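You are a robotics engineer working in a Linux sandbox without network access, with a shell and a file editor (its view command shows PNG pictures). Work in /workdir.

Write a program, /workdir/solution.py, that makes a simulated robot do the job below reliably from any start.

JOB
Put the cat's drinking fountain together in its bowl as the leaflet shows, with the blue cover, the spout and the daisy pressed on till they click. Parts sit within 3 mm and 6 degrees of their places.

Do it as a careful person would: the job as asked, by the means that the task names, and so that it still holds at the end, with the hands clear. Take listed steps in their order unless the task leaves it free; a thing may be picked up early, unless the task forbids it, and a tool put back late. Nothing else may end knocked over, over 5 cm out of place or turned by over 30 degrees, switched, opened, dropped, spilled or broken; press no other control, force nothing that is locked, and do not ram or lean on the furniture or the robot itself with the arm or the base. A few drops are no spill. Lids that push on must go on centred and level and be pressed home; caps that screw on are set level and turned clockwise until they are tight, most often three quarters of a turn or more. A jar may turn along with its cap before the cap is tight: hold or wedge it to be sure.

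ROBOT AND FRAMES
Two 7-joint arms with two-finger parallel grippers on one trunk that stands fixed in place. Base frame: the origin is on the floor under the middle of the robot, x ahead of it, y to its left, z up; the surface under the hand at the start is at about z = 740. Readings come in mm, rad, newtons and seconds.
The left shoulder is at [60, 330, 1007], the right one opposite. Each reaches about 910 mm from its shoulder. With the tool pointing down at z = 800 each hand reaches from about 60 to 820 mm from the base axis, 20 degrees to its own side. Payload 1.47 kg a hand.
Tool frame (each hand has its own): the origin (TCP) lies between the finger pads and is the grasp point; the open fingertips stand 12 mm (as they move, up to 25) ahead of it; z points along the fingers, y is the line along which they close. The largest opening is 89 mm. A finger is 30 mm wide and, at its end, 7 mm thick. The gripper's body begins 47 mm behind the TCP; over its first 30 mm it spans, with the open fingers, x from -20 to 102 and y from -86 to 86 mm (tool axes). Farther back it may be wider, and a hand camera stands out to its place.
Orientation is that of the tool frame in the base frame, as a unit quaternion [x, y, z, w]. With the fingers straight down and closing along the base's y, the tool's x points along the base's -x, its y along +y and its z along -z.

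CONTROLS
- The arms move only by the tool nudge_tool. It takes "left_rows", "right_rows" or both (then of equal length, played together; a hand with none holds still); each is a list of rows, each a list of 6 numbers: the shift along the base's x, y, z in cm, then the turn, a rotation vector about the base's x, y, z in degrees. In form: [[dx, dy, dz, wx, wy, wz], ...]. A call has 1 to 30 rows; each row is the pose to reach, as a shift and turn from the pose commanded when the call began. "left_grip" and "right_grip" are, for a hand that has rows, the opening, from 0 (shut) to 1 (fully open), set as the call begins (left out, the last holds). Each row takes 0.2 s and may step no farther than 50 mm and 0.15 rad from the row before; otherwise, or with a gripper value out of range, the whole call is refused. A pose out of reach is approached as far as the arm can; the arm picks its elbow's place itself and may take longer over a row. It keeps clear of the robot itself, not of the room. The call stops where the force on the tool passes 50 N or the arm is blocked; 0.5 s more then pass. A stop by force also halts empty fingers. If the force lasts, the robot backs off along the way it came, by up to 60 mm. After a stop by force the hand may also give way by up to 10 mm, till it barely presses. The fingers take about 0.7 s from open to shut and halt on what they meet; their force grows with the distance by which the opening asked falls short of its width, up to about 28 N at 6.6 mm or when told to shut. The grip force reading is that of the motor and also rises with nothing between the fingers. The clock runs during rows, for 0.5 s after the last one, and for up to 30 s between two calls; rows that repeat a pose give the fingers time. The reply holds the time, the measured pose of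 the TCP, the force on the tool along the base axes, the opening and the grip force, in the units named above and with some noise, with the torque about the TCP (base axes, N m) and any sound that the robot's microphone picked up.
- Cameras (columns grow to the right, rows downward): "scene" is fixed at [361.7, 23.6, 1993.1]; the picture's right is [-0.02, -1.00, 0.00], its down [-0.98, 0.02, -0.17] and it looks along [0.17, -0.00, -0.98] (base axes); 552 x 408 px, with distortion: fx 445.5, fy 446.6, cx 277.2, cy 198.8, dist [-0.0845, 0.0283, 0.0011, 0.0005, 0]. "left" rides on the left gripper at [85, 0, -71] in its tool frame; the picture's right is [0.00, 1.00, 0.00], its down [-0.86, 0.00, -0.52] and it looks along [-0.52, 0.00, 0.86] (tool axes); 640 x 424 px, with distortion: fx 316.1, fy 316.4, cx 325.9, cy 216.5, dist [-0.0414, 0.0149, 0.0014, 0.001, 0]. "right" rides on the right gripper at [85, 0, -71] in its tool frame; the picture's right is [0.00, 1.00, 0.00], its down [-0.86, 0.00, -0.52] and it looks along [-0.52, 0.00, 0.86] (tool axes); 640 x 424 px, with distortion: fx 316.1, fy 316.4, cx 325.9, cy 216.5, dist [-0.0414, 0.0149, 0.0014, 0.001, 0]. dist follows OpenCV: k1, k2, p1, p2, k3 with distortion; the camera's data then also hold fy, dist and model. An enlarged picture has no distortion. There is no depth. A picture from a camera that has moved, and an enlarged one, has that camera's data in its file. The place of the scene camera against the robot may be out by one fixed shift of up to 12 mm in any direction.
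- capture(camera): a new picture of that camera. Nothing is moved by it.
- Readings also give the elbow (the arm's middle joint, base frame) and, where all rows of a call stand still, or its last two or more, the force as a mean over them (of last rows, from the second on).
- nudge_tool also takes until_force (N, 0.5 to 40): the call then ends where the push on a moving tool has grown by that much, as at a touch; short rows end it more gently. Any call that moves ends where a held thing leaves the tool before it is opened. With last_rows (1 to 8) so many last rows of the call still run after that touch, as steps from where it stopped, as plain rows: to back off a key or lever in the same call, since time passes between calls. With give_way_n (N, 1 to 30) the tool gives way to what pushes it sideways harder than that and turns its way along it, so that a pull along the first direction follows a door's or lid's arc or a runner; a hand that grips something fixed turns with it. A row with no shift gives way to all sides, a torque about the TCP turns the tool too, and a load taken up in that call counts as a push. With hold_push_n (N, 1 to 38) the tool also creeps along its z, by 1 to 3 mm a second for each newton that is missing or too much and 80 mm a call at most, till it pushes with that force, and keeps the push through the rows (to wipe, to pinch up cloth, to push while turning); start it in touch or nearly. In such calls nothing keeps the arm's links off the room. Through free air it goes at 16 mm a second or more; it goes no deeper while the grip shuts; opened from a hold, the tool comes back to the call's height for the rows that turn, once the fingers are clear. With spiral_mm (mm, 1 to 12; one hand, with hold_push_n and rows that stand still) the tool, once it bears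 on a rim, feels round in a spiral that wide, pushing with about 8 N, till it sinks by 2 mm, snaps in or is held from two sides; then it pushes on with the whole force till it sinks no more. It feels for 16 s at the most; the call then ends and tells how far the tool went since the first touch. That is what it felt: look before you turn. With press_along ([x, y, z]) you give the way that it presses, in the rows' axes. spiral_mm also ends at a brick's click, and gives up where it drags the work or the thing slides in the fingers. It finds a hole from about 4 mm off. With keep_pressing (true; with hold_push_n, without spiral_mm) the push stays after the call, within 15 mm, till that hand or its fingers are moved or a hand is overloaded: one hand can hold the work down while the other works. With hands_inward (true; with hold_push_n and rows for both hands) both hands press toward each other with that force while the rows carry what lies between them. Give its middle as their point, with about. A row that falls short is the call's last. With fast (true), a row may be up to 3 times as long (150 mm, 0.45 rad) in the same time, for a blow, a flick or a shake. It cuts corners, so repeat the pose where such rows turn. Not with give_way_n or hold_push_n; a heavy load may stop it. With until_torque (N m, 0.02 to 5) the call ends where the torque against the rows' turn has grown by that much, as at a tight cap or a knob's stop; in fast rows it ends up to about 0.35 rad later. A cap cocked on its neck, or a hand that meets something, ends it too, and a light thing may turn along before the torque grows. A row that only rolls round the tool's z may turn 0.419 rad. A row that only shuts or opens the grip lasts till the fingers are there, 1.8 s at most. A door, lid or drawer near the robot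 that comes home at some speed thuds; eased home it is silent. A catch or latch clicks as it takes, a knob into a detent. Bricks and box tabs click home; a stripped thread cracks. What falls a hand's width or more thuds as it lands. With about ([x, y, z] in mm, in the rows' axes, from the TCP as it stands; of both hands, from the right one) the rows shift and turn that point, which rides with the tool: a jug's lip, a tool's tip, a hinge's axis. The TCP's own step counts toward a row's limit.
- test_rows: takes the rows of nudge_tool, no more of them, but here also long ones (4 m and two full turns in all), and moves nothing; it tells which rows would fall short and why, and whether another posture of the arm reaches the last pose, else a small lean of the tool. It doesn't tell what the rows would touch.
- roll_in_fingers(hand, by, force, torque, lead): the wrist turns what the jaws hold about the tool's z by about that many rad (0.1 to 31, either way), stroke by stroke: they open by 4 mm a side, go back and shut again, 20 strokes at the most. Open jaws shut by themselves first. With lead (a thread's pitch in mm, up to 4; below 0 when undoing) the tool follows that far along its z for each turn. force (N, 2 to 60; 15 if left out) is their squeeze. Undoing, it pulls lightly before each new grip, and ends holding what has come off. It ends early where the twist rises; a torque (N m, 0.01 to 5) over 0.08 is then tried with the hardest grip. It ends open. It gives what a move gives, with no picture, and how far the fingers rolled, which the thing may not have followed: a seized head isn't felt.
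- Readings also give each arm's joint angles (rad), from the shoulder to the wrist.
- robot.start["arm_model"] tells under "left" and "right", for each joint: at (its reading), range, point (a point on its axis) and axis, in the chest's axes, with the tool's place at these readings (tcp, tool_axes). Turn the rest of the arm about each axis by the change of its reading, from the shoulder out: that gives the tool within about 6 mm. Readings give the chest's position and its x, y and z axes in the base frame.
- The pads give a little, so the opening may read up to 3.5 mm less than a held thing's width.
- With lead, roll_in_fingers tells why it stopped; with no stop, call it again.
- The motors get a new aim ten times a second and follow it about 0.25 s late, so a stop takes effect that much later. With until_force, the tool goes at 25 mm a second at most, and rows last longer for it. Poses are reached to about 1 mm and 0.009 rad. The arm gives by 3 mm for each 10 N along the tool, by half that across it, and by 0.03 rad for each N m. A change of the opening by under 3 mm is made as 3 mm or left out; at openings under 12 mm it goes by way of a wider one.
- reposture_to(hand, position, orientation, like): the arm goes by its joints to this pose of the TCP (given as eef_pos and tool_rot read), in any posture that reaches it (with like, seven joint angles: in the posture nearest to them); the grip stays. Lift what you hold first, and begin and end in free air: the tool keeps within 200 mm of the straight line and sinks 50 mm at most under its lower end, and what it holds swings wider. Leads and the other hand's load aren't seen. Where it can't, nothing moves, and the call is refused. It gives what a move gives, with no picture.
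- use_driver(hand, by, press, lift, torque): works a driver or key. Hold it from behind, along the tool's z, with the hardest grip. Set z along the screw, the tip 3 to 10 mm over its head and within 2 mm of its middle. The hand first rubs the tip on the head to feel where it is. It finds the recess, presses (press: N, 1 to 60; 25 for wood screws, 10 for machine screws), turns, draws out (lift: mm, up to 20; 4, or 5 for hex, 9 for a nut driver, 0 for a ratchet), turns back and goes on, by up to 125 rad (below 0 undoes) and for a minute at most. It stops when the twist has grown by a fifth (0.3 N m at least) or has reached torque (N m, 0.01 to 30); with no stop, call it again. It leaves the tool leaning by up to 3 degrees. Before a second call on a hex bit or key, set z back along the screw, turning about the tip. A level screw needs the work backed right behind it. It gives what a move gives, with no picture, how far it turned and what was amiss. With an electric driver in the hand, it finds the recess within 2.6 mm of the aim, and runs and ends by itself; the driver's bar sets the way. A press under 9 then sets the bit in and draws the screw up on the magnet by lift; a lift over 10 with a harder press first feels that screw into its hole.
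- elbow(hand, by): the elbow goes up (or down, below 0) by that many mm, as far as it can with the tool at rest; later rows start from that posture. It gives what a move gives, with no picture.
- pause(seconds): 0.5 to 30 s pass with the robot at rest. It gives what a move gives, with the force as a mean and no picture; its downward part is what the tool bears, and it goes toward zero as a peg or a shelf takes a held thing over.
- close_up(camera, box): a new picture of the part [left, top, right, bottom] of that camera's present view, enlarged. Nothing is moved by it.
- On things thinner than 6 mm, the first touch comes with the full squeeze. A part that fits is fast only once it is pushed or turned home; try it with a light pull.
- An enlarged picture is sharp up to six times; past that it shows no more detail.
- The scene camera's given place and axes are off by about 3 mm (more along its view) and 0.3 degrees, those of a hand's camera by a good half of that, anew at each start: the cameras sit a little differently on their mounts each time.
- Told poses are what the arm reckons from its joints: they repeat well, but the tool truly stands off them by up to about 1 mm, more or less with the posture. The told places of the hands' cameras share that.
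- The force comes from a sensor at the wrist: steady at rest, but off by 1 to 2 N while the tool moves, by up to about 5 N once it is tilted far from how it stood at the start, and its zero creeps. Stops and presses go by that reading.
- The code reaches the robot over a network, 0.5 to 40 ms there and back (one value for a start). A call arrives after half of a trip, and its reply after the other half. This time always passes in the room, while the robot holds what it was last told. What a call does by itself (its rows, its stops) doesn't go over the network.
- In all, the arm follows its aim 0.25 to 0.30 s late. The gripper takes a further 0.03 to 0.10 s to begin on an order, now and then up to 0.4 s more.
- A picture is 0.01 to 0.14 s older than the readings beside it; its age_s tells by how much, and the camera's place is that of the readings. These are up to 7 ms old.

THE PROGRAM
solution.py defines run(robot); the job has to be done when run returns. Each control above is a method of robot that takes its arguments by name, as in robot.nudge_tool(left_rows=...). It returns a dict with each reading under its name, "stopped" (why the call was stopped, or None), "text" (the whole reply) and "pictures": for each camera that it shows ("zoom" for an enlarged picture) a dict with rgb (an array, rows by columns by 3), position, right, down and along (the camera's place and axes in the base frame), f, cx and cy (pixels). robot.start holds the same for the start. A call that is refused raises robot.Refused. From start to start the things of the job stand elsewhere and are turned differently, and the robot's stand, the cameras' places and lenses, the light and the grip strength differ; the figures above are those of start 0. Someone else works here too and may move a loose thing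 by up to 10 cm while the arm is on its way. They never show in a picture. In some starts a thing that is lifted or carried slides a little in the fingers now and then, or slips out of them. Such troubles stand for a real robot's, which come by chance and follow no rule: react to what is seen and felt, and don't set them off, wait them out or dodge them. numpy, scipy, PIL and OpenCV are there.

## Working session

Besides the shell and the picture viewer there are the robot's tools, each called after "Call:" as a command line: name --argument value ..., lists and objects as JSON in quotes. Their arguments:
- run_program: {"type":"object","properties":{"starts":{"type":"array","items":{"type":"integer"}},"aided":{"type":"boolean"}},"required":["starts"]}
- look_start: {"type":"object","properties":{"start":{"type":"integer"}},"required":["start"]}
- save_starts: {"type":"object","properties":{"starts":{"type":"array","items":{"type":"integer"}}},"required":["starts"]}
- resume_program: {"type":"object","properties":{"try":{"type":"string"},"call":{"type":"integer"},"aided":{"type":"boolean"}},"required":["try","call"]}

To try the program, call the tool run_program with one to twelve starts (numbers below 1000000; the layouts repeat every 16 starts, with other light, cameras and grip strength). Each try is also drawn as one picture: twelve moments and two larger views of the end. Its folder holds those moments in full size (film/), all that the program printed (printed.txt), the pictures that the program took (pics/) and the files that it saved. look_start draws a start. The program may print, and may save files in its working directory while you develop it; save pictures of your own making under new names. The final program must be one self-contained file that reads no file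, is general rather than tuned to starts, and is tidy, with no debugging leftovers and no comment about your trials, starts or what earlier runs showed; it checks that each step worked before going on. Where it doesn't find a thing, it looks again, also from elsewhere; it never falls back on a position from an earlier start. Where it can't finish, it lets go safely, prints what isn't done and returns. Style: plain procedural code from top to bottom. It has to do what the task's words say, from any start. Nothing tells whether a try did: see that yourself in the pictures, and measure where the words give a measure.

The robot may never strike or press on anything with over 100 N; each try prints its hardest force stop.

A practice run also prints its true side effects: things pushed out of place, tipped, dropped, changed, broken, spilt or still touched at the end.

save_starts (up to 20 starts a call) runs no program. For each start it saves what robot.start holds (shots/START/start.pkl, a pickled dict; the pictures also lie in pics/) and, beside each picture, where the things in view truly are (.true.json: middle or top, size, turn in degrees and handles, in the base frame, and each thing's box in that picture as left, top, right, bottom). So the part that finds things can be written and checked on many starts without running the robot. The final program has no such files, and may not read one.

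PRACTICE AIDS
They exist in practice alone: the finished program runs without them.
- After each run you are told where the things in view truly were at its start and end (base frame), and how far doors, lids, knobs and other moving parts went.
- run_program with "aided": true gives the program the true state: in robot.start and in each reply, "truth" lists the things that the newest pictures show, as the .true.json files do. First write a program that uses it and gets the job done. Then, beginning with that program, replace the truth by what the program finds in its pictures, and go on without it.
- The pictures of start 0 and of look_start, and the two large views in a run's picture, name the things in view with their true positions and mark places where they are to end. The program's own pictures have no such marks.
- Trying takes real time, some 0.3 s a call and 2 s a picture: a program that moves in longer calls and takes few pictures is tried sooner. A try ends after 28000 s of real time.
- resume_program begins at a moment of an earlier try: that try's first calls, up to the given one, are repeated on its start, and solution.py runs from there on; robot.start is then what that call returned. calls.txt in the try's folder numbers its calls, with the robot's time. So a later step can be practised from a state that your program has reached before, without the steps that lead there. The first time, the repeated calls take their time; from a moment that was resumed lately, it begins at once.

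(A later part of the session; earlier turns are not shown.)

View /tmp/m.png

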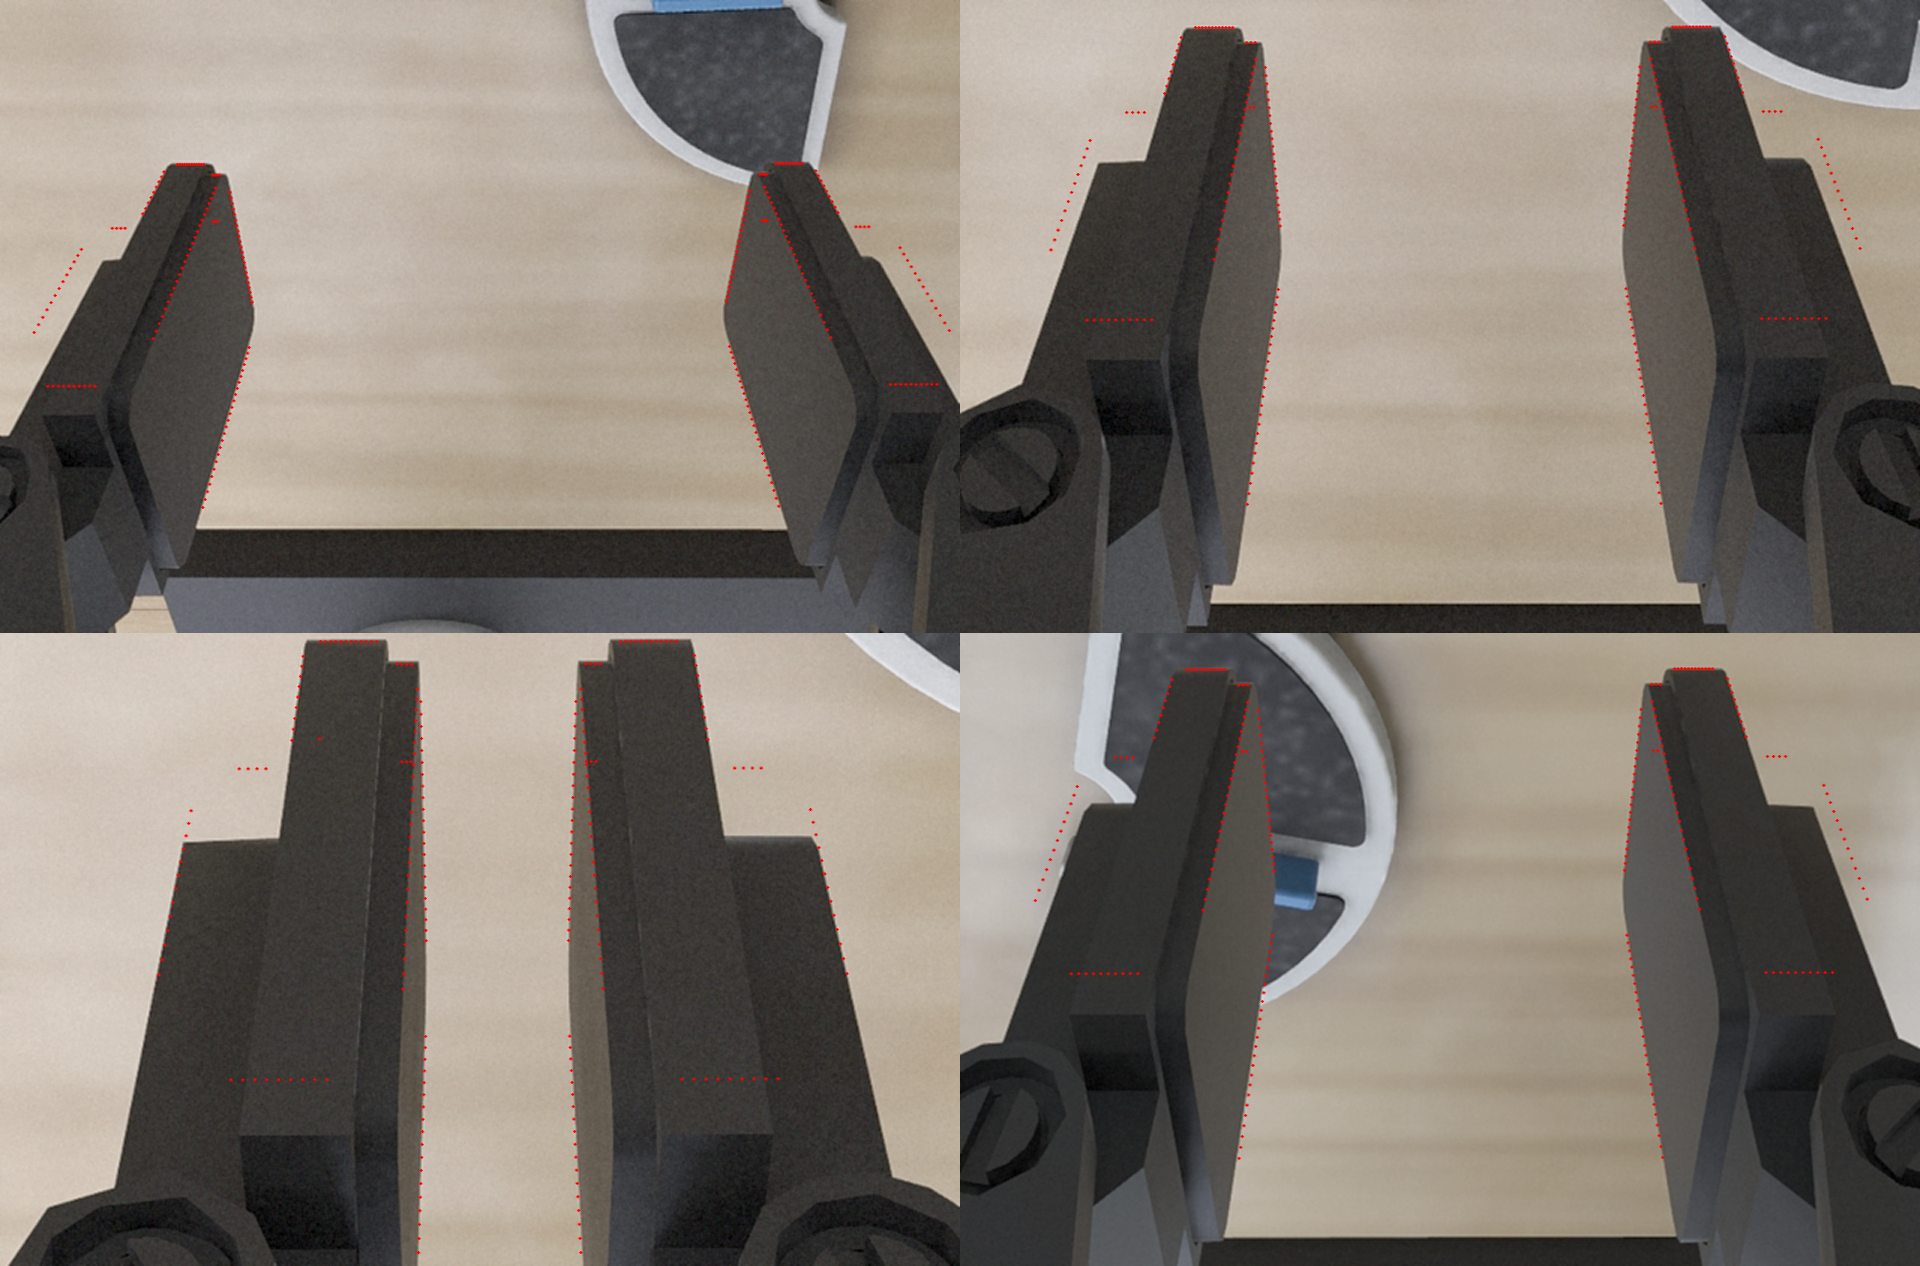

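```bash
cd /workdir; ls; ls src dev runs; cat src/a_geometry.py
```

```text
dev
pics
runs
shots
solution.py
src
start0
dev:
base.py
common.py
e1.py
e10.py
e11.py
e2.py
e3.py
e4.py
e5.py
e6.py
e7.py
e8.py
e9.py
kin.py
lib.py
mont.py
t_fing.py
util.py

runs:
002_start0
003_start0
004_start0
005_start4
006_start4
007_start4
008_start4
009_start4
010_start0
010_start11
010_start4
011_start0
011_start11
011_start4
012_start0
012_start4
012_start7
013_start0
013_start1
013_start2
013_start3
013_start4
013_start5
013_start6
013_start7
014_start10
014_start11
014_start12
014_start13
014_start14
014_start15
014_start8
014_start9
015_start13
015_start19
015_start22
015_start31
015_start42
015_start55

src:
a_geometry.py
c_vision.py
"""Put the cat's drinking fountain together in its bowl, as the leaflet shows.

The scene camera finds the parts. A hand camera then measures each part on the
table, in the fingers and in its place by fitting a model of it to the edges in
the picture. Lengths are in mm and angles in degrees; a pose is a 4 x 4 matrix.
"""
import cv2
import numpy as np
from scipy.spatial.transform import Rotation

X, Y, Z = np.eye(3)


# ---------------------------------------------------------------- poses

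def frame(position=(0, 0, 0), turn=(0, 0, 0)):
    """The pose with this position and this rotation vector."""
    pose = np.eye(4)
    pose[:3, :3] = Rotation.from_rotvec(np.radians(turn)).as_matrix()
    pose[:3, 3] = position
    return pose


def inverse(pose):
    return np.linalg.inv(pose)


def apply(pose, points):
    return np.asarray(points, float) @ pose[:3, :3].T + pose[:3, 3]


def shifted(pose, shift):
    return frame(shift) @ pose


def turned(pose, turn, about=None):
    """The pose turned by a rotation vector about a point, by default its origin."""
    about = pose[:3, 3] if about is None else about
    return frame(about, turn) @ frame(-about) @ pose


def turn_between(first, second):
    return np.degrees(Rotation.from_matrix(second[:3, :3] @ first[:3, :3].T).as_rotvec())


def length(vectors):
    return np.linalg.norm(vectors, axis=-1)


def unit(vectors):
    return vectors / np.maximum(length(vectors), 1e-9)[..., None]


def heading(angle):
    return np.array([np.cos(np.radians(angle)), np.sin(np.radians(angle)), 0.0])


def bearing(vector):
    return np.degrees(np.arctan2(vector[1], vector[0]))


def wrap(angle, period=360):
    return (angle + period / 2) % period - period / 2


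def upright_turn(axis):
    """The least rotation vector that brings the vertical onto this axis."""
    across = np.cross(Z, axis)
    return unit(across) * np.degrees(np.arctan2(length(across), axis[2]))


def lean(pose):
    """How far the pose's z axis is from pointing up."""
    return np.degrees(np.arccos(np.clip(pose[2, 2], -1, 1)))


def grid(first, second, reach, step):
    """Shifts along two axes, up to reach either way."""
    count = int(round(reach / step))
    a, b = np.mgrid[-count:count + 1, -count:count + 1].reshape(2, -1) * float(step)
    return a[:, None] * first + b[:, None] * second


# ---------------------------------------------------------------- shapes
# A solid is a box cut to a ring: [x0, x1, y0, y1, z0, z1, r0, r1] about an upright
# axis at [x, y], turned by a yaw, with a colour. An edge point is [place, direction,
# radius]: with a radius it is the middle of a rounded edge, seen by its outline.

WOOD, DARK, LIGHT, BLUE, YELLOW = range(5)
FAR = 1e4


def tube(colour, r0, r1, z0, z1, at=(0, 0), x0=-FAR):
    return [max(x0, -r1), r1, -r1, r1, z0, z1, r0, r1, *at, 0, colour]


def box(colour, x0, x1, y0, y1, z0, z1, yaw=0):
    return [x0, x1, y0, y1, z0, z1, 0, FAR, 0, 0, yaw, colour]


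def edge(points, directions, radius):
    points, directions = np.broadcast_arrays(points, directions)
    return np.vstack([np.c_[points, directions, np.full(len(points), r)]
                      for r in {radius, -radius}])


def line(start, end, radius=0, step=1.0):
    start, end = np.array(start, float), np.array(end, float)
    count = max(2, int(length(end - start) / step))
    share = (np.arange(count)[:, None] + 0.5) / count
    return edge(start + share * (end - start), unit(end - start), radius)


def circle(r, z, radius=0, arc=(0, 360), at=(0, 0)):
    count = max(4, int((arc[1] - arc[0]) * np.sqrt(r + radius) / 18))
    angle = np.radians(arc[0] + (arc[1] - arc[0]) * (np.arange(count) + 0.5) / count)
    cos, sin, zero = np.cos(angle), np.sin(angle), np.zeros(count)
    return edge(np.c_[at[0] + r * cos, at[1] + r * sin, zero + z], np.c_[-sin, cos, zero], radius)


def wall(r, z0, z1):
    return line((0, 0, z0), (0, 0, z1), r)


def copies(edges, count, first=0):
    """The edges repeated evenly round the z axis."""
    edges = np.vstack(edges)
    turns = [frame(turn=Z * (first + 360 * k / count)) for k in range(count)]
    return np.vstack([np.c_[apply(t, edges[:, :3]), apply(t, edges[:, 3:6]), edges[:, 6]]
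                      for t in turns])


def mirrored(edges):
    """The edges and their mirror image in the x-z plane."""
    edges = np.vstack(edges)
    return np.vstack([edges, edges * [1, -1, 1, 1, -1, 1, 1]])


def shape(solids, edges=(np.zeros((0, 7)),), **facts):
    return dict(solids=np.array(solids, float), edges=np.vstack(edges), **facts)


def in_solids(solids, points):
    """The coordinates of points in each solid's own frame, as solids by points."""
    cos, sin = np.cos(np.radians(solids[:, 10:11])), np.sin(np.radians(solids[:, 10:11]))
    x, y = points[:, 0] - solids[:, 8:9], points[:, 1] - solids[:, 9:10]
    return x * cos + y * sin, y * cos - x * sin, points[:, 2] + 0 * cos


def clearance(model, pose, points):
    """How far each point is from the model; below zero inside it."""
    solids = model["solids"]
    x, y, z = in_solids(solids, apply(inverse(pose), points))
    x0, x1, y0, y1, z0, z1, r0, r1 = solids[:, :8].T[:, :, None]
    r = np.hypot(x, y)
    hole = np.where(r0 > 0, r0 - r, -FAR)
    return np.max([x0 - x, x - x1, y0 - y, y - y1, z0 - z, z - z1, r - r1, hole], 0).min(0)


def first_hits(model, pose, eye, points, grow=0.0):
    """For each solid and point, the share of the way from the eye where the solid is met."""
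    solids, back = model["solids"], inverse(pose)
    origin = in_solids(solids, apply(back, [eye]))
    way = [p - o + 1e-7 for p, o in zip(in_solids(solids, apply(back, points)), origin)]
    enter, leave = 0.0, np.inf
    for k in range(3):
        a = (solids[:, 2 * k, None] - grow - origin[k]) / way[k]
        b = (solids[:, 2 * k + 1, None] + grow - origin[k]) / way[k]
        enter, leave = np.maximum(enter, np.minimum(a, b)), np.minimum(leave, np.maximum(a, b))
    square = way[0] ** 2 + way[1] ** 2
    nearest = -(origin[0] * way[0] + origin[1] * way[1]) / square
    miss = (origin[0] + nearest * way[0]) ** 2 + (origin[1] + nearest * way[1]) ** 2
    bore = np.where(solids[:, 6:7] > 0, np.maximum(solids[:, 6:7] - grow, 0), 0)
    outer = np.sqrt(np.maximum((solids[:, 7:8] + grow) ** 2 - miss, 0) / square)
    inner = np.sqrt(np.maximum(bore ** 2 - miss, 0) / square)
    enter, leave = np.maximum(enter, nearest - outer), np.minimum(leave, nearest + outer)
    enter = np.where(np.abs(enter - nearest) < inner, nearest + inner, enter)
    return np.where(enter < leave, enter, np.inf)


def unhidden(eye, points, things, grow):
    """Which points the eye sees past all things, each a model and its pose."""
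    free = np.ones(len(points), bool)
    for model, pose in things:
        free &= first_hits(model, pose, eye, points, grow).min(0) >= 1
    return free
```

```bash
cd /workdir; cat src/c_vision.py; cat dev/lib.py; cat dev/t_fing.py
```

```text
# ---------------------------------------------------------------- measuring in pictures

def camera_pose(data):
    pose = frame(data["position"])
    pose[:3, :3] = Rotation.from_matrix(
        np.array([data["right"], data["down"], data["along"]]).T).as_matrix()
    return pose


def as_picture(data, pose):
    return dict(rgb=np.float32(data["rgb"]), pose=pose, f=data["f"],
                middle=np.array([data["cx"], data["cy"]]))


def project(picture, points):
    seen = (points - picture["pose"][:3, 3]) @ picture["pose"][:3, :3]
    return seen[..., :2] / np.maximum(seen[..., 2:], 1) * picture["f"] + picture["middle"]


def pixels_per_mm(picture, point):
    return picture["f"] / max((point - picture["pose"][:3, 3]) @ picture["pose"][:3, 2], 30)


def within(picture, pixels, border=0):
    size = np.array(picture["rgb"].shape[1::-1])
    return np.all((pixels >= border) & (pixels <= size - 1 - border), -1)


def sample(image, pixels):
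    """The image's values at pixels given as rows by columns by two."""
    return cv2.remap(image, np.float32(pixels), None, cv2.INTER_LINEAR,
                     borderMode=cv2.BORDER_REPLICATE)


def outline(picture, model, pose, others=()):
    """The points of the model's edges that the camera sees, and the way across each."""
    eye, edges = picture["pose"][:3, 3], model["edges"]
    points, along, radius = apply(pose, edges[:, :3]), edges[:, 3:6] @ pose[:3, :3].T, edges[:, 6:]
    side = np.cross(along, eye - points)
    share = np.clip(radius / np.maximum(length(side), 1e-6)[:, None], -1, 1)
    side = unit(side)
    points = points + radius * (side * np.sqrt(1 - share ** 2) + np.cross(side, along) * share)
    pixels = project(picture, points)
    ahead = project(picture, points + along) - pixels
    keep = (within(picture, pixels, 4) & (np.abs(share[:, 0]) < 1)
            & (length(ahead) > 0.3 * pixels_per_mm(picture, pose[:3, 3]))
            & unhidden(eye, points, [(model, pose)], -0.2) & unhidden(eye, points, others, 1.2))
    return points[keep], unit(ahead[keep])[:, ::-1] * [1, -1]


def contrast(slope, level):
    """Edge strength from 0 to 1, for a slope in grey values per pixel at this brightness."""
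    square = (slope / (0.9 + 0.012 * level)) ** 2
    return square / (square + 1)


def edge_field(picture, blur):
    """Per pixel, how clear an edge is there, as a vector at twice the angle of its normal."""
    smooth = cv2.GaussianBlur(picture["rgb"], (0, 0), 1.5)
    dx, dy = (cv2.Sobel(smooth, -1, 1 - k, k, scale=0.125) for k in (0, 1))
    double = np.dstack([(dx * dx - dy * dy).mean(2), (2 * dx * dy).mean(2)])
    field = unit(double) * contrast(np.sqrt(length(double)), smooth.mean(2))[..., None]
    return cv2.GaussianBlur(np.float32(field), (0, 0), blur) * max(1, 0.5 * blur)


def search_edges(picture, model, poses, shifts, step, others=()):
    """Of these poses, each with all shifts, the one whose edges agree best with the picture."""
    field = edge_field(picture, max(0.7, 0.5 * step * pixels_per_mm(picture, poses[0][:3, 3])))
    best, most = poses[0], 0
    for pose in poses:
        points, across = outline(picture, model, pose, others)
        if len(points) >= 15:
            some = np.linspace(0, len(points) - 1, min(len(points), 300)).astype(int)
            a, b = across[some].T
            pixels = project(picture, points[some] + shifts[:, None])
            agree = (sample(field, pixels) * np.c_[a * a - b * b, 2 * a * b]).sum(-1)
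            scores = (np.minimum(agree, 1) * within(picture, pixels)).mean(1)
            if scores.max() > most:
                best, most = shifted(pose, shifts[scores.argmax()]), scores.max()
    return best


def nearest_edges(picture, pixels, across, reach):
    """How many pixels across from each of these an edge lies, and how clear it is."""
    steps = np.arange(-int(reach) - 3, int(reach) + 4)
    rays = pixels[:, None] + steps[:, None] * across[:, None]
    along = across[:, None, ::-1] * [1, -1]
    smooth = cv2.GaussianBlur(picture["rgb"], (0, 0), 1.0)
    profile = np.mean([sample(smooth, rays + k * along) for k in (-2, 0, 2)], 0)
    slope = length(profile[:, 2:] - profile[:, :-2]) / (2 * np.sqrt(3))
    before, here, after = slope[:, :-2], slope[:, 1:-1], slope[:, 2:]
    clear = contrast(here, profile[:, 2:-2].mean(2)) * (here >= before) * (here > after)
    best = (clear * here ** 0.3 * np.exp(-(steps[2:-2] / reach) ** 2)).argmax(1)
    pick = np.arange(len(best)), best
    between = (after - before)[pick] / np.maximum(2 * (2 * here - before - after)[pick], 1e-6)
    return steps[2:-2][best] + np.clip(between, -0.5, 0.5), clear[pick]


def fit(picture, model, pose, doubt, others=(), expected=None, axes=np.eye(3), reach=1.5):
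    """Move the pose till the model's edges lie on the picture's.

    Doubt tells how far it may be from the expected pose, along and about these axes.
    Returns the pose and the share of the model's visible edges that were found.
    """
    expected = pose if expected is None else expected
    stiffness, share = np.diag(1 / np.square(doubt)), 0.0
    for narrowing in (1, 0.7, 0.5, 0.35, 0.25, 0.25):
        points, across = outline(picture, model, pose, others)
        if len(points) < 15:
            return pose, 0.0
        scale = pixels_per_mm(picture, points.mean(0))
        window = max(2.5, reach * narrowing * scale)
        pixels = project(picture, points)
        offsets, clear = nearest_edges(picture, pixels, across, window)
        moves = [a + 0 * points for a in axes.T]
        moves += [np.cross(np.radians(a), points - pose[:3, 3]) for a in axes.T]
        effect = np.array([((project(picture, points + m / 10) - pixels) * across).sum(1) * 10
                           for m in moves]).T
        strayed = np.r_[(pose - expected)[:3, 3] @ axes, turn_between(expected, pose) @ axes]
        noise, change = 0.3 + 0.08 * scale, np.zeros(6)
        for softness in (1, 0.6, 0.4, 0.3):
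            misfit = (offsets - effect @ change) / max(noise, softness * window)
            weight = clear / (1 + misfit ** 2) ** 2 * min(1, 40 / len(points)) / noise ** 2
            change = np.linalg.solve(effect.T * weight @ effect + stiffness,
                                     effect.T * weight @ offsets - stiffness @ strayed)
        pose = shifted(turned(pose, axes @ change[3:]), axes @ change[:3])
        share = np.mean((clear > 0.5) & (np.abs(offsets - effect @ change) < 0.8 + 0.2 * scale))
    return pose, share
import glob,pickle,json,sys,os
_s=''.join(open(f).read() for f in sorted(glob.glob('/workdir/src/[a-z]_*.py')))
open('/tmp/_all.py','w').write(_s)
exec(compile(_s,'/tmp/_all.py','exec'))
np.set_printoptions(precision=2,suppress=True,linewidth=200)
NOM=np.eye(4); NOM[:3,:3]=Rotation.from_matrix(np.array([[0,1,0],[-0.8561,0,-0.5169],[-0.5169,0,0.8561]]).T).as_matrix(); NOM[:3,3]=[85,0,-71]
def overlay(pic,items,gamma=0.7,s=1.5):
    im=cv2.resize(np.uint8(255*(np.clip(pic['rgb'][:,:,::-1],0,255)/255.)**gamma),None,fx=s,fy=s,interpolation=cv2.INTER_CUBIC)
    for k,it in enumerate(items):
        P,a=outline(pic,*it)
        for u in (project(pic,P)+0.5)*s-0.5:
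            cv2.circle(im,(int(round(u[0]*16)),int(round(u[1]*16))),14,[(0,0,255),(0,255,0),(0,255,255),(255,0,255)][k%4],-1,cv2.LINE_AA,4)
    return im
def sheet(ims,cols,path='/tmp/m.png',w=None):
    if w: ims=[cv2.resize(i,(w,int(i.shape[0]*w/i.shape[1])),interpolation=cv2.INTER_AREA) for i in ims]
    H=max(i.shape[0] for i in ims); W=max(i.shape[1] for i in ims)
    out=np.zeros((H*((len(ims)+cols-1)//cols),W*cols,3),np.uint8)
    for k,i in enumerate(ims): out[k//cols*H:k//cols*H+i.shape[0],k%cols*W:k%cols*W+i.shape[1]]=i
    cv2.imwrite(path,out)
def label(im,t):
    cv2.putText(im,t,(4,22),0,0.7,(0,0,0),4); cv2.putText(im,t,(4,22),0,0.7,(255,255,255),1); return im
def bundle(views,make,par,free,iters=6,win=(1.0,0.7,0.5,0.4,0.3,0.3),psig=2.0):
    """views: dict(pic,key,pose(expected),doubt,others,arg); par: dict; refines par and one pose per key"""
    par=dict(par); p0=dict(par); keys=list(dict.fromkeys(v['key'] for v in views))
    cur={v['key']:v.get('init',v['pose']).copy() for v in views}; n=len(free); N=n+6*len(keys)
    def pts(m,pose,pic):
        eye,edges=pic['pose'][:3,3],m['edges']
        points,along,radius=apply(pose,edges[:,:3]),edges[:,3:6]@pose[:3,:3].T,edges[:,6:]
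        side=np.cross(along,eye-points); share=np.clip(radius/np.maximum(length(side),1e-6)[:,None],-1,1); side=unit(side)
        return points+radius*(side*np.sqrt(1-share**2)+np.cross(side,along)*share)
    for w in win:
        H=np.zeros((N,N)); g=np.zeros(N); tot=[]
        for v in views:
            pic=v['pic']; pose=cur[v['key']]; m=make(par,v.get('arg')); k=n+6*keys.index(v['key'])
            P,ac=outline(pic,m,pose,v.get('others',()))
            if len(P)<10: continue
            A=pts(m,pose,pic); idx=np.array([np.argmin(length(A-p)) for p in P])
            sc=pixels_per_mm(pic,P.mean(0)); px=project(pic,P); W=max(2.5,w*sc)
            off,cl=nearest_edges(pic,px,ac,W)
            E=np.zeros((len(P),N)); ax=v.get('axes',np.eye(3))
            for j,name in enumerate(free):
                for e in (1e-3,-1e-3):
                    m2=make({**par,name:par[name]+e},v.get('arg'))
                    if len(m2['edges'])==len(m['edges']):
                        d=pts(m2,pose,pic)[idx]-P
                        if np.abs(d).max()<0.1: E[:,j]=((project(pic,P+d)-px)*ac).sum(1)/e; break
            for j,mv in enumerate([a+0*P for a in ax.T]+[np.cross(np.radians(a),P-pose[:3,3]) for a in ax.T]):
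                E[:,k+j]=((project(pic,P+mv/10)-px)*ac).sum(1)*10
            nz=0.3+0.05*sc; wt=cl/(1+(off/max(nz,0.5*W))**2)**2*min(1,100/len(P))/nz**2
            H+=E.T*wt@E; g+=E.T*wt@off; tot.append(np.mean((cl>0.5)&(np.abs(off)<0.8+0.1*sc)))
        done=set()
        for v in views:
            if v['key'] in done: continue
            done.add(v['key']); k=n+6*keys.index(v['key']); pose=cur[v['key']]; ax=v.get('axes',np.eye(3))
            st=1/np.square(v['doubt']); H[k:k+6,k:k+6]+=np.diag(st); g[k:k+6]-=st*np.r_[(pose-v['pose'])[:3,3]@ax,turn_between(v['pose'],pose)@ax]
        for j,name in enumerate(free): H[j,j]+=1/psig**2; g[j]-=(par[name]-p0[name])/psig**2
        d=np.linalg.solve(H,g)
        for j,name in enumerate(free): par[name]+=d[j]
        done=set()
        for v in views:
            if v['key'] in done: continue
            done.add(v['key']); k=n+6*keys.index(v['key']); ax=v.get('axes',np.eye(3)); cur[v['key']]=shifted(turned(cur[v['key']],ax@d[k+3:k+6]),ax@d[k:k+3])
    sd=np.sqrt(np.diag(np.linalg.inv(H)))
    print(' '.join(f'{name}={par[name]:.2f}({sd[j]:.2f})' for j,name in enumerate(free)),'share',np.round(np.mean(tot),2))
    return par,cur
exec(open('/workdir/dev/lib.py').read())
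def make(p,gap):
    g=gap/2+p['g0']; tip=25.3-(p['L']-np.sqrt(p['L']**2-((gap-p['gc'])/2)**2))
    e=[line((p['w']-p['r'],g+2.5,tip-p['r']),(p['w']-p['r'],g+6.3,tip-p['r']),p['r'],0.3),
       line((p['w'],g+p['t'],tip-3),(p['w'],g+p['t'],tip-12)),
       line((p['w2'],g+p['t2'],tip-p['s']-3),(p['w2'],g+p['t2'],tip-30)),
       line((-11,g,tip-p['d']),(11,g,tip-p['d'])),
       line((-p['pw'],g,tip-5),(-p['pw'],g,tip-30)),
       line((p['pw']-p['r2'],g+0.3,tip-p['d']-p['r2']),(p['pw']-p['r2'],g+1.5,tip-p['d']-p['r2']),p['r2'],0.3),
       line((p['pw'],g,tip-5),(p['pw'],g,tip-30)),
       line((p['w'],g+3,tip-p['b']),(p['w'],g+8,tip-p['b']),0,0.5),
       line((p['w2'],g+8,tip-p['s']),(p['w2'],g+10,tip-p['s']),0,0.5)]
    return shape([box(DARK,-13,13,g+1,g+6,-15,tip-2),box(DARK,-13,13,-g-6,-g-1,-15,tip-2)],[mirrored(e)])
par=dict(g0=0,L=51,gc=20,w=16,r=3,t=7,w2=16,t2=12,s=14,d=1,pw=15,r2=3,b=36)
if __name__=='__main__':
    views=[]
    for f in sorted(glob.glob('/workdir/runs/015*/data.pkl')):
        d=pickle.load(open(f,'rb'))
        for x in d['fing']:
            h=x['h']; pic=as_picture(x['pic'],NOM)
            views.append(dict(pic=pic,key=(f,h),pose=np.eye(4),doubt=[1.7,1.7,1.7,.2,.2,.2],arg=x['r'][h+'_finger_gap']))
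    for v in views[1::3]:
        m=make(par,v['arg']); T=search_edges(v['pic'],m,[np.eye(4)],grid(X,Y,5,0.5),0.5); T,q=fit(v['pic'],m,T,v['doubt'],expected=np.eye(4))
        print(T[:3,3],q)
        for u in views:
            if u['key']==v['key']: u['init']=T
    sheet([overlay(v['pic'],[(make(par,v['arg']),v['init'])]) for v in views[6:9]+views[10:11]],2)
```

```bash
cd /workdir; cat dev/base.py; cat dev/common.py; cat dev/kin.py; cat dev/e9.py; ls runs/007_start4 runs/008_start4 runs/009_start4
```

```text
import numpy as np, cv2, time, json
from scipy.spatial.transform import Rotation as Rot
S={'cmd':{}}
def upd(r):
    S['r']=r
    return r
def pose(h):
    r=S['r']
    return np.array(r[h+'_eef_pos'],float), Rot.from_quat(r[h+'_tool_rot'])
def down(yaw,pitch=0,roll=0):
    return Rot.from_euler('z',yaw,degrees=True)*Rot.from_quat([0,1,0,0])*Rot.from_euler('y',pitch,degrees=True)*Rot.from_euler('x',roll,degrees=True)
KNOWN=('t:','left_','right_','chest','left joints','right joints')
def brief(r,h):
    extra=[l for l in r['text'].split('\n') if not l.startswith(KNOWN)]
    return f"t={r['t']:.1f} {h[0]} p={r[h+'_eef_pos']} F={r[h+'_force']} M={r[h+'_moment']} gap={r[h+'_finger_gap']} gf={r[h+'_grasp_force']} stop={r['stopped']} {extra}"
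def move(h,p=None,R=None,grip=None,step=45,astep=0.14,hold=0,verbose=True,**kw):
    robot=S['robot']
    p0,R0=S['cmd'][h]
    pt=p0 if p is None else np.array(p,float)
    Rt=R0 if R is None else R
    for it in range(5):
        p0,R0=S['cmd'][h]
        d=pt-p0; w=(Rt*R0.inv()).as_rotvec()
        n=int(max(1,np.ceil(np.linalg.norm(d)/step),np.ceil(np.linalg.norm(w)/astep)))
        m=min(n,30-hold)
        rows=[list(d*(i+1)/n/10)+list(np.degrees(w)*(i+1)/n) for i in range(m)]
        rows+=[rows[-1]]*hold
        a={h+'_rows':[[float(x) for x in r] for r in rows]}
        if grip is not None: a[h+'_grip']=float(min(1,grip/88.8))
        r=upd(robot.nudge_tool(**a,**kw))
        S['cmd'][h]=(p0+d*m/n,Rot.from_rotvec(w*m/n)*R0)
        pm,Rm=pose(h)
        if verbose: print('move',np.round(pt,1),'err',np.round(pm-pt,1),np.round(np.degrees((Rm*Rt.inv()).as_rotvec()),2),brief(r,h))
        if r['stopped'] or np.linalg.norm(pm-S['cmd'][h][0])>8 or 'hold_push_n' in kw or 'give_way_n' in kw: S['cmd'][h]=(pm,Rm)
        if m==n or r['stopped']: break
    return r
def rel(h,d,**kw):
    return move(h,S['cmd'][h][0]+np.array(d,float),**kw)
def repo(h,p,R,like=None):
    a={} if like is None else {'like':list(like)}
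    r=upd(S['robot'].reposture_to(hand=h,position=[float(x) for x in p],orientation=[float(x) for x in R.as_quat()],**a))
    S['cmd'][h]=(np.array(p,float),R)
    print('repo',np.round(p,1),brief(r,h),r[h+'_joint angles'])
    return r
def truth(name,r=None,k=0):
    r=r or S['start']
    return [t for t in r['truth'] if t['name']==name][k]
def proj(pic,P):
    P=np.atleast_2d(P)-np.array(pic['position'])
    z=P@np.array(pic['along']); x=P@np.array(pic['right'])/z; y=P@np.array(pic['down'])/z
    if 'dist' in pic:
        k1,k2,p1,p2,k3=pic['dist']; r2=x*x+y*y; s=1+k1*r2+k2*r2*r2
        x,y=x*s+2*p1*x*y+p2*(r2+2*x*x), y*s+p1*(r2+2*y*y)+2*p2*x*y
    return np.stack([pic['f']*x+pic['cx'],pic.get('fy',pic['f'])*y+pic['cy']],1)
CAM=np.array([85,0,-71.]); ALONG=np.array([-0.5169,0,0.8561]); DOWN=np.array([-0.8561,0,-0.5169])
def handpic(h):
    p,R=pose(h)
    return dict(position=p+R.apply(CAM),right=R.apply([0,1,0]),down=R.apply(DOWN),along=R.apply(ALONG),f=316.1,fy=316.4,cx=325.9,cy=216.5,dist=[-0.0414,0.0149,0.0014,0.001,0])
def zoom(h,P,rad,tag=''):
    pic=handpic(h)
    uv=proj(pic,P)[0]; d=(np.array(P)-pic['position'])@pic['along']
    s=rad*316/d
    box=[int(max(0,uv[0]-s*1.5)),int(max(0,uv[1]-s)),int(min(640,uv[0]+s*1.5)),int(min(424,uv[1]+s))]
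    r=S['robot'].close_up(camera=h,box=box)
    z=r['pictures']['zoom']
    if tag:
        S['n']=S.get('n',0)+1
        f=f"z{S['n']:02d}_{tag}"
        cv2.imwrite(f+'.png',z['rgb'][:,:,::-1])
        d={k:(v.tolist() if hasattr(v,'tolist') else v) for k,v in z.items() if k!='rgb'}
        for k in ['left','right']:
            for q in ['_eef_pos','_tool_rot','_finger_gap']: d[k+q]=S['r'][k+q]
        d['hand']=h; d['truth']=r.get('truth')
        json.dump(d,open(f+'.json','w'))
    return z
def init(robot):
    S['robot']=robot; S['start']=robot.start; upd(robot.start)
    for h in ['left','right']: S['cmd'][h]=pose(h)
def camR(along,up):
    a=np.array(along,float); a/=np.linalg.norm(a)
    d=-np.array(up,float); d-=a*(a@d); d/=np.linalg.norm(d)
    r=np.cross(d,a)
    return Rot.from_matrix(np.array([r,d,a]).T@np.array([[0,1,0],DOWN,ALONG]))
def tipz(g): return 25.3-(51-np.sqrt(51**2-((g-20)/2)**2))
def settle(h,p,R=None,n=3,tol=0.25):
    p=np.array(p,float)
    R=S['cmd'][h][1] if R is None else R
    move(h,p,R,hold=2)
    for i in range(n):
        pm,Rm=pose(h)
        if np.linalg.norm(pm-p)<tol: break
        move(h,S['cmd'][h][0]+(p-pm),hold=1)
        print('   settled err',np.round(pose(h)[0]-p,2))
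def pick(h,P,yaw,w,tip,op,tag,grip=0,rad=30,hh=15):
    z=740+tip+tipz(w)
    move(h,[P[0],P[1],920],down(yaw),grip=op)
    move(h,[P[0],P[1],z+30])
    settle(h,[P[0],P[1],z])
    zoom(h,[P[0],P[1],740+hh],rad,tag+'pre')
    move(h,grip=grip,hold=3)
    move(h,[P[0],P[1],z+20],hold=1)
    move(h,[P[0],P[1],940])
    zoom(h,[P[0],P[1],940-z+740+hh],rad,tag+'held')
    return z-740
def tr(n):
    r=S['robot'].capture(camera='scene')
    print('TRUTH',[(t['name'],t['centre'],t['yaw'],t['tilt'],t['foot_top_z']) for t in r['truth'] if n in t['name'] or 'bowl' in t['name']])
def park(h):
    s=1 if h=='left' else -1
    p=S['cmd'][h][0]
    move(h,[p[0],p[1],max(p[2],950)])
    move(h,[420,s*380,980],down(s*140))
import numpy as np
from scipy.spatial.transform import Rotation as Rot
def rotm(a,t):
    x,y,z=a; K=np.array([[0,-z,y],[z,0,-x],[-y,x,0]])
    return np.eye(3)+np.sin(t)*K+(1-np.cos(t))*K@K
def chain(start,h):
    m=start['arm_model'][h]; C=np.array(start['chest axes']).T; o=np.array(start['chest position'])
    ax=np.array(m['axis'])@C.T; ax/=np.linalg.norm(ax,axis=1)[:,None]
    return dict(at=np.array(m['at']),rng=np.array(m['range']),pt=np.array(m['point'])@C.T+o,ax=ax,tcp=C@m['tcp']+o,R=Rot.from_matrix(C@np.array(m['tool_axes']).T).as_matrix())
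def fk(m,q):
    R=np.eye(3); t=np.zeros(3); A=[]; P=[]
    for i in range(7):
        A.append(R@m['ax'][i]); P.append(R@m['pt'][i]+t)
        E=rotm(m['ax'][i],q[i]-m['at'][i])
        t=t+R@(m['pt'][i]-E@m['pt'][i]); R=R@E
    p=R@m['tcp']+t; A=np.array(A); P=np.array(P)
    J=np.vstack([np.cross(A,p-P).T,A.T])
    return p,R@m['R'],J,P
def run(robot):
    init(robot)
    u=lambda a: np.array([np.cos(np.radians(a)),np.sin(np.radians(a)),0])
    park('left'); park('right')
    h='right'
    def dish():
        r=robot.capture(camera='scene')
        t=[x for x in r['truth'] if 'dish' in x['name']][0]
        print('DISH',t['centre'],t['tilt'],t['foot_top_z'],'gap',S['r'][h+'_finger_gap'])
        return np.array(t['centre'],float)
    for roll in [27,22,22]:
        D=dish()
        a=np.degrees(np.arctan2(D[1]+330,D[0]-60))
        R=Rot.from_rotvec(-np.radians(roll)*u(a+90))*down(-270+a)
        tip=D-90.5*u(a); tip[2]=743
        G=tip-R.apply([0,0,tipz(12)])
        move(h,G-R.apply([0,0,130]),R,grip=13)
        move(h,G-R.apply([0,0,25]),R,hold=1)
        move(h,G+R.apply([0,0,4]),until_force=3,step=3)
        print('ROLL',roll,'tip',pose(h)[0]+R.apply([0,0,tipz(12)])-tip)
        move(h,grip=0,hold=2)
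        move(h,G+R.apply([0,0,4]),until_force=3,step=2)
        print('ROLL',roll,'tip',pose(h)[0]+R.apply([0,0,tipz(4)])-tip)
        z0=pose(h)[0][2]
        dish()
        rel(h,[0,0,30],step=5,hold=2)
        dish()
        rel(h,[0,0,20],step=10,hold=2)
        robot.pause(seconds=5)
        dish()
        rel(h,[-50,0,0],step=20,hold=2); rel(h,[50,0,0],step=20,hold=2)
        dish()
        rel(h,[0,0,80],step=40,hold=2)
        dish()
        rel(h,[0,0,-100],step=20,hold=2)
        dish()
        rel(h,[0,0,-35],step=3,until_force=3)
        move(h,grip=14,hold=2)
        rel(h,-R.apply([0,0,100]))
        park(h)
    r=robot.capture(camera='scene'); T=r['truth']
    log=[]
    B=np.array([t['centre'] for t in T if 'bowl' in t['name']][0])
    for h,s in (('left',1),('right',-1)):
        cand=[(x,s*y) for x in (400,480,560,640,720) for y in (150,250,350,450,550)]
        cand=[c for c in cand if all(np.hypot(c[0]-t['centre'][0],c[1]-t['centre'][1])>max(t['size'][:2])/2+(110 if t['foot_top_z'][1]>790 else 35) for t in T) and np.hypot(c[0]-60,c[1]-s*330)<700]
        for k,c in enumerate([cand[0],cand[len(cand)//2],cand[-1]]):
            R=down(s*(180 if k!=1 else 120))
            move(h,[c[0],c[1],900],R,grip=0)
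            move(h,[c[0],c[1],780],hold=1)
            move(h,[c[0],c[1],755],until_force=2,step=3)
            move(h,hold=2)
            for dz in [0,-4,-4,-4,-4,8,8,2]:
                r=rel(h,[0,0,dz],hold=3)
                log.append(dict(h=h,k=k,cp=S['cmd'][h][0].tolist(),cq=S['cmd'][h][1].as_quat().tolist(),p=r[h+'_eef_pos'],q=r[h+'_tool_rot'],F=r[h+'_force'],M=r[h+'_moment'],j=r[h+'_joint angles']))
                if dz==-4:
                    S['cmd'][h]=(keep[0]+[0,0,dz],keep[1])
                elif dz: S['cmd'][h]=(keep[0]+[0,0,dz],keep[1])
                keep=S['cmd'][h]
                log[-1]['cp']=keep[0].tolist(); log[-1]['cq']=keep[1].as_quat().tolist()
            move(h,[c[0],c[1],900])
        park(h)
    json.dump(log,open('press.json','w'))
runs/007_start4:
calls.txt
film
film.png
pics
printed.txt
solution.py
z01_motorpre.json
z01_motorpre.png
z02_motorheld.json
z02_motorheld.png
z03_motorhigh.json
z03_motorhigh.png
z04_motorover.json
z04_motorover.png
z05_motordone.json
z05_motordone.png
z06_rotorpre.json
z06_rotorpre.png
z07_rotorheld.json
z07_rotorheld.png
z08_rotorhigh.json
z08_rotorhigh.png
z09_rotorover.json
z09_rotorover.png
z10_rotordone.json
z10_rotordone.png
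z11_coverpre.json
z11_coverpre.png
z12_coverheld.json
z12_coverheld.png
z13_coverhigh.json
z13_coverhigh.png
z14_coverover.json
z14_coverover.png
z15_coverdone.json
z15_coverdone.png
z16_foampre.json
z16_foampre.png
z17_foamheld.json
z17_foamheld.png
z18_foamhigh.json
z18_foamhigh.png
z19_foamover.json
z19_foamover.png
z20_foamdone.json
z20_foamdone.png
z21_spoutpre.json
z21_spoutpre.png
z22_spoutheld.json
z22_spoutheld.png
z23_spouthigh.json
z23_spouthigh.png
z24_spoutover.json
z24_spoutover.png
z25_spoutdone.json
z25_spoutdone.png

runs/008_start4:
calls.txt
film
film.png
pics
printed.txt
solution.py
z01_traypre.json
z01_traypre.png
z02_trayheld.json
z02_trayheld.png
z03_trayhigh.json
z03_trayhigh.png
z04_trayover.json
z04_trayover.png
z05_traydone.json
z05_traydone.png
z06_filterpre.json
z06_filterpre.png
z07_filterheld.json
z07_filterheld.png
z08_filterhigh.json
z08_filterhigh.png
z09_filterover.json
z09_filterover.png
z10_filterdone.json
z10_filterdone.png
z11_filterpre.json
z11_filterpre.png
z12_filterheld.json
z12_filterheld.png
z13_filterhigh.json
z13_filterhigh.png
z14_filterover.json
z14_filterover.png
z15_filterdone.json
z15_filterdone.png

runs/009_start4:
calls.txt
film
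film.png
pics
printed.txt
solution.py
z01_filterpre.json
z01_filterpre.png
z02_filterheld.json
z02_filterheld.png
z03_filterhigh.json
z03_filterhigh.png
z04_filterover.json
z04_filterover.png
z05_filterdone.json
z05_filterdone.png
z06_hubpre.json
z06_hubpre.png
z07_hubgrip.json
z07_hubgrip.png
z08_hubheld.json
z08_hubheld.png
z09_rimpre.json
z09_rimpre.png
z10_rimgrip.json
z10_rimgrip.png
z11_rimheld.json
z11_rimheld.png
z12_dishhigh.json
z12_dishhigh.png
z13_dishover.json
z13_dishover.png
z14_dishdone.json
z14_dishdone.png
z15_daisypre.json
z15_daisypre.png
z16_daisyheld.json
z16_daisyheld.png
z17_daisyhigh.json
z17_daisyhigh.png
z18_daisyover.json
z18_daisyover.png
z19_daisydone.json
z19_daisydone.png
```

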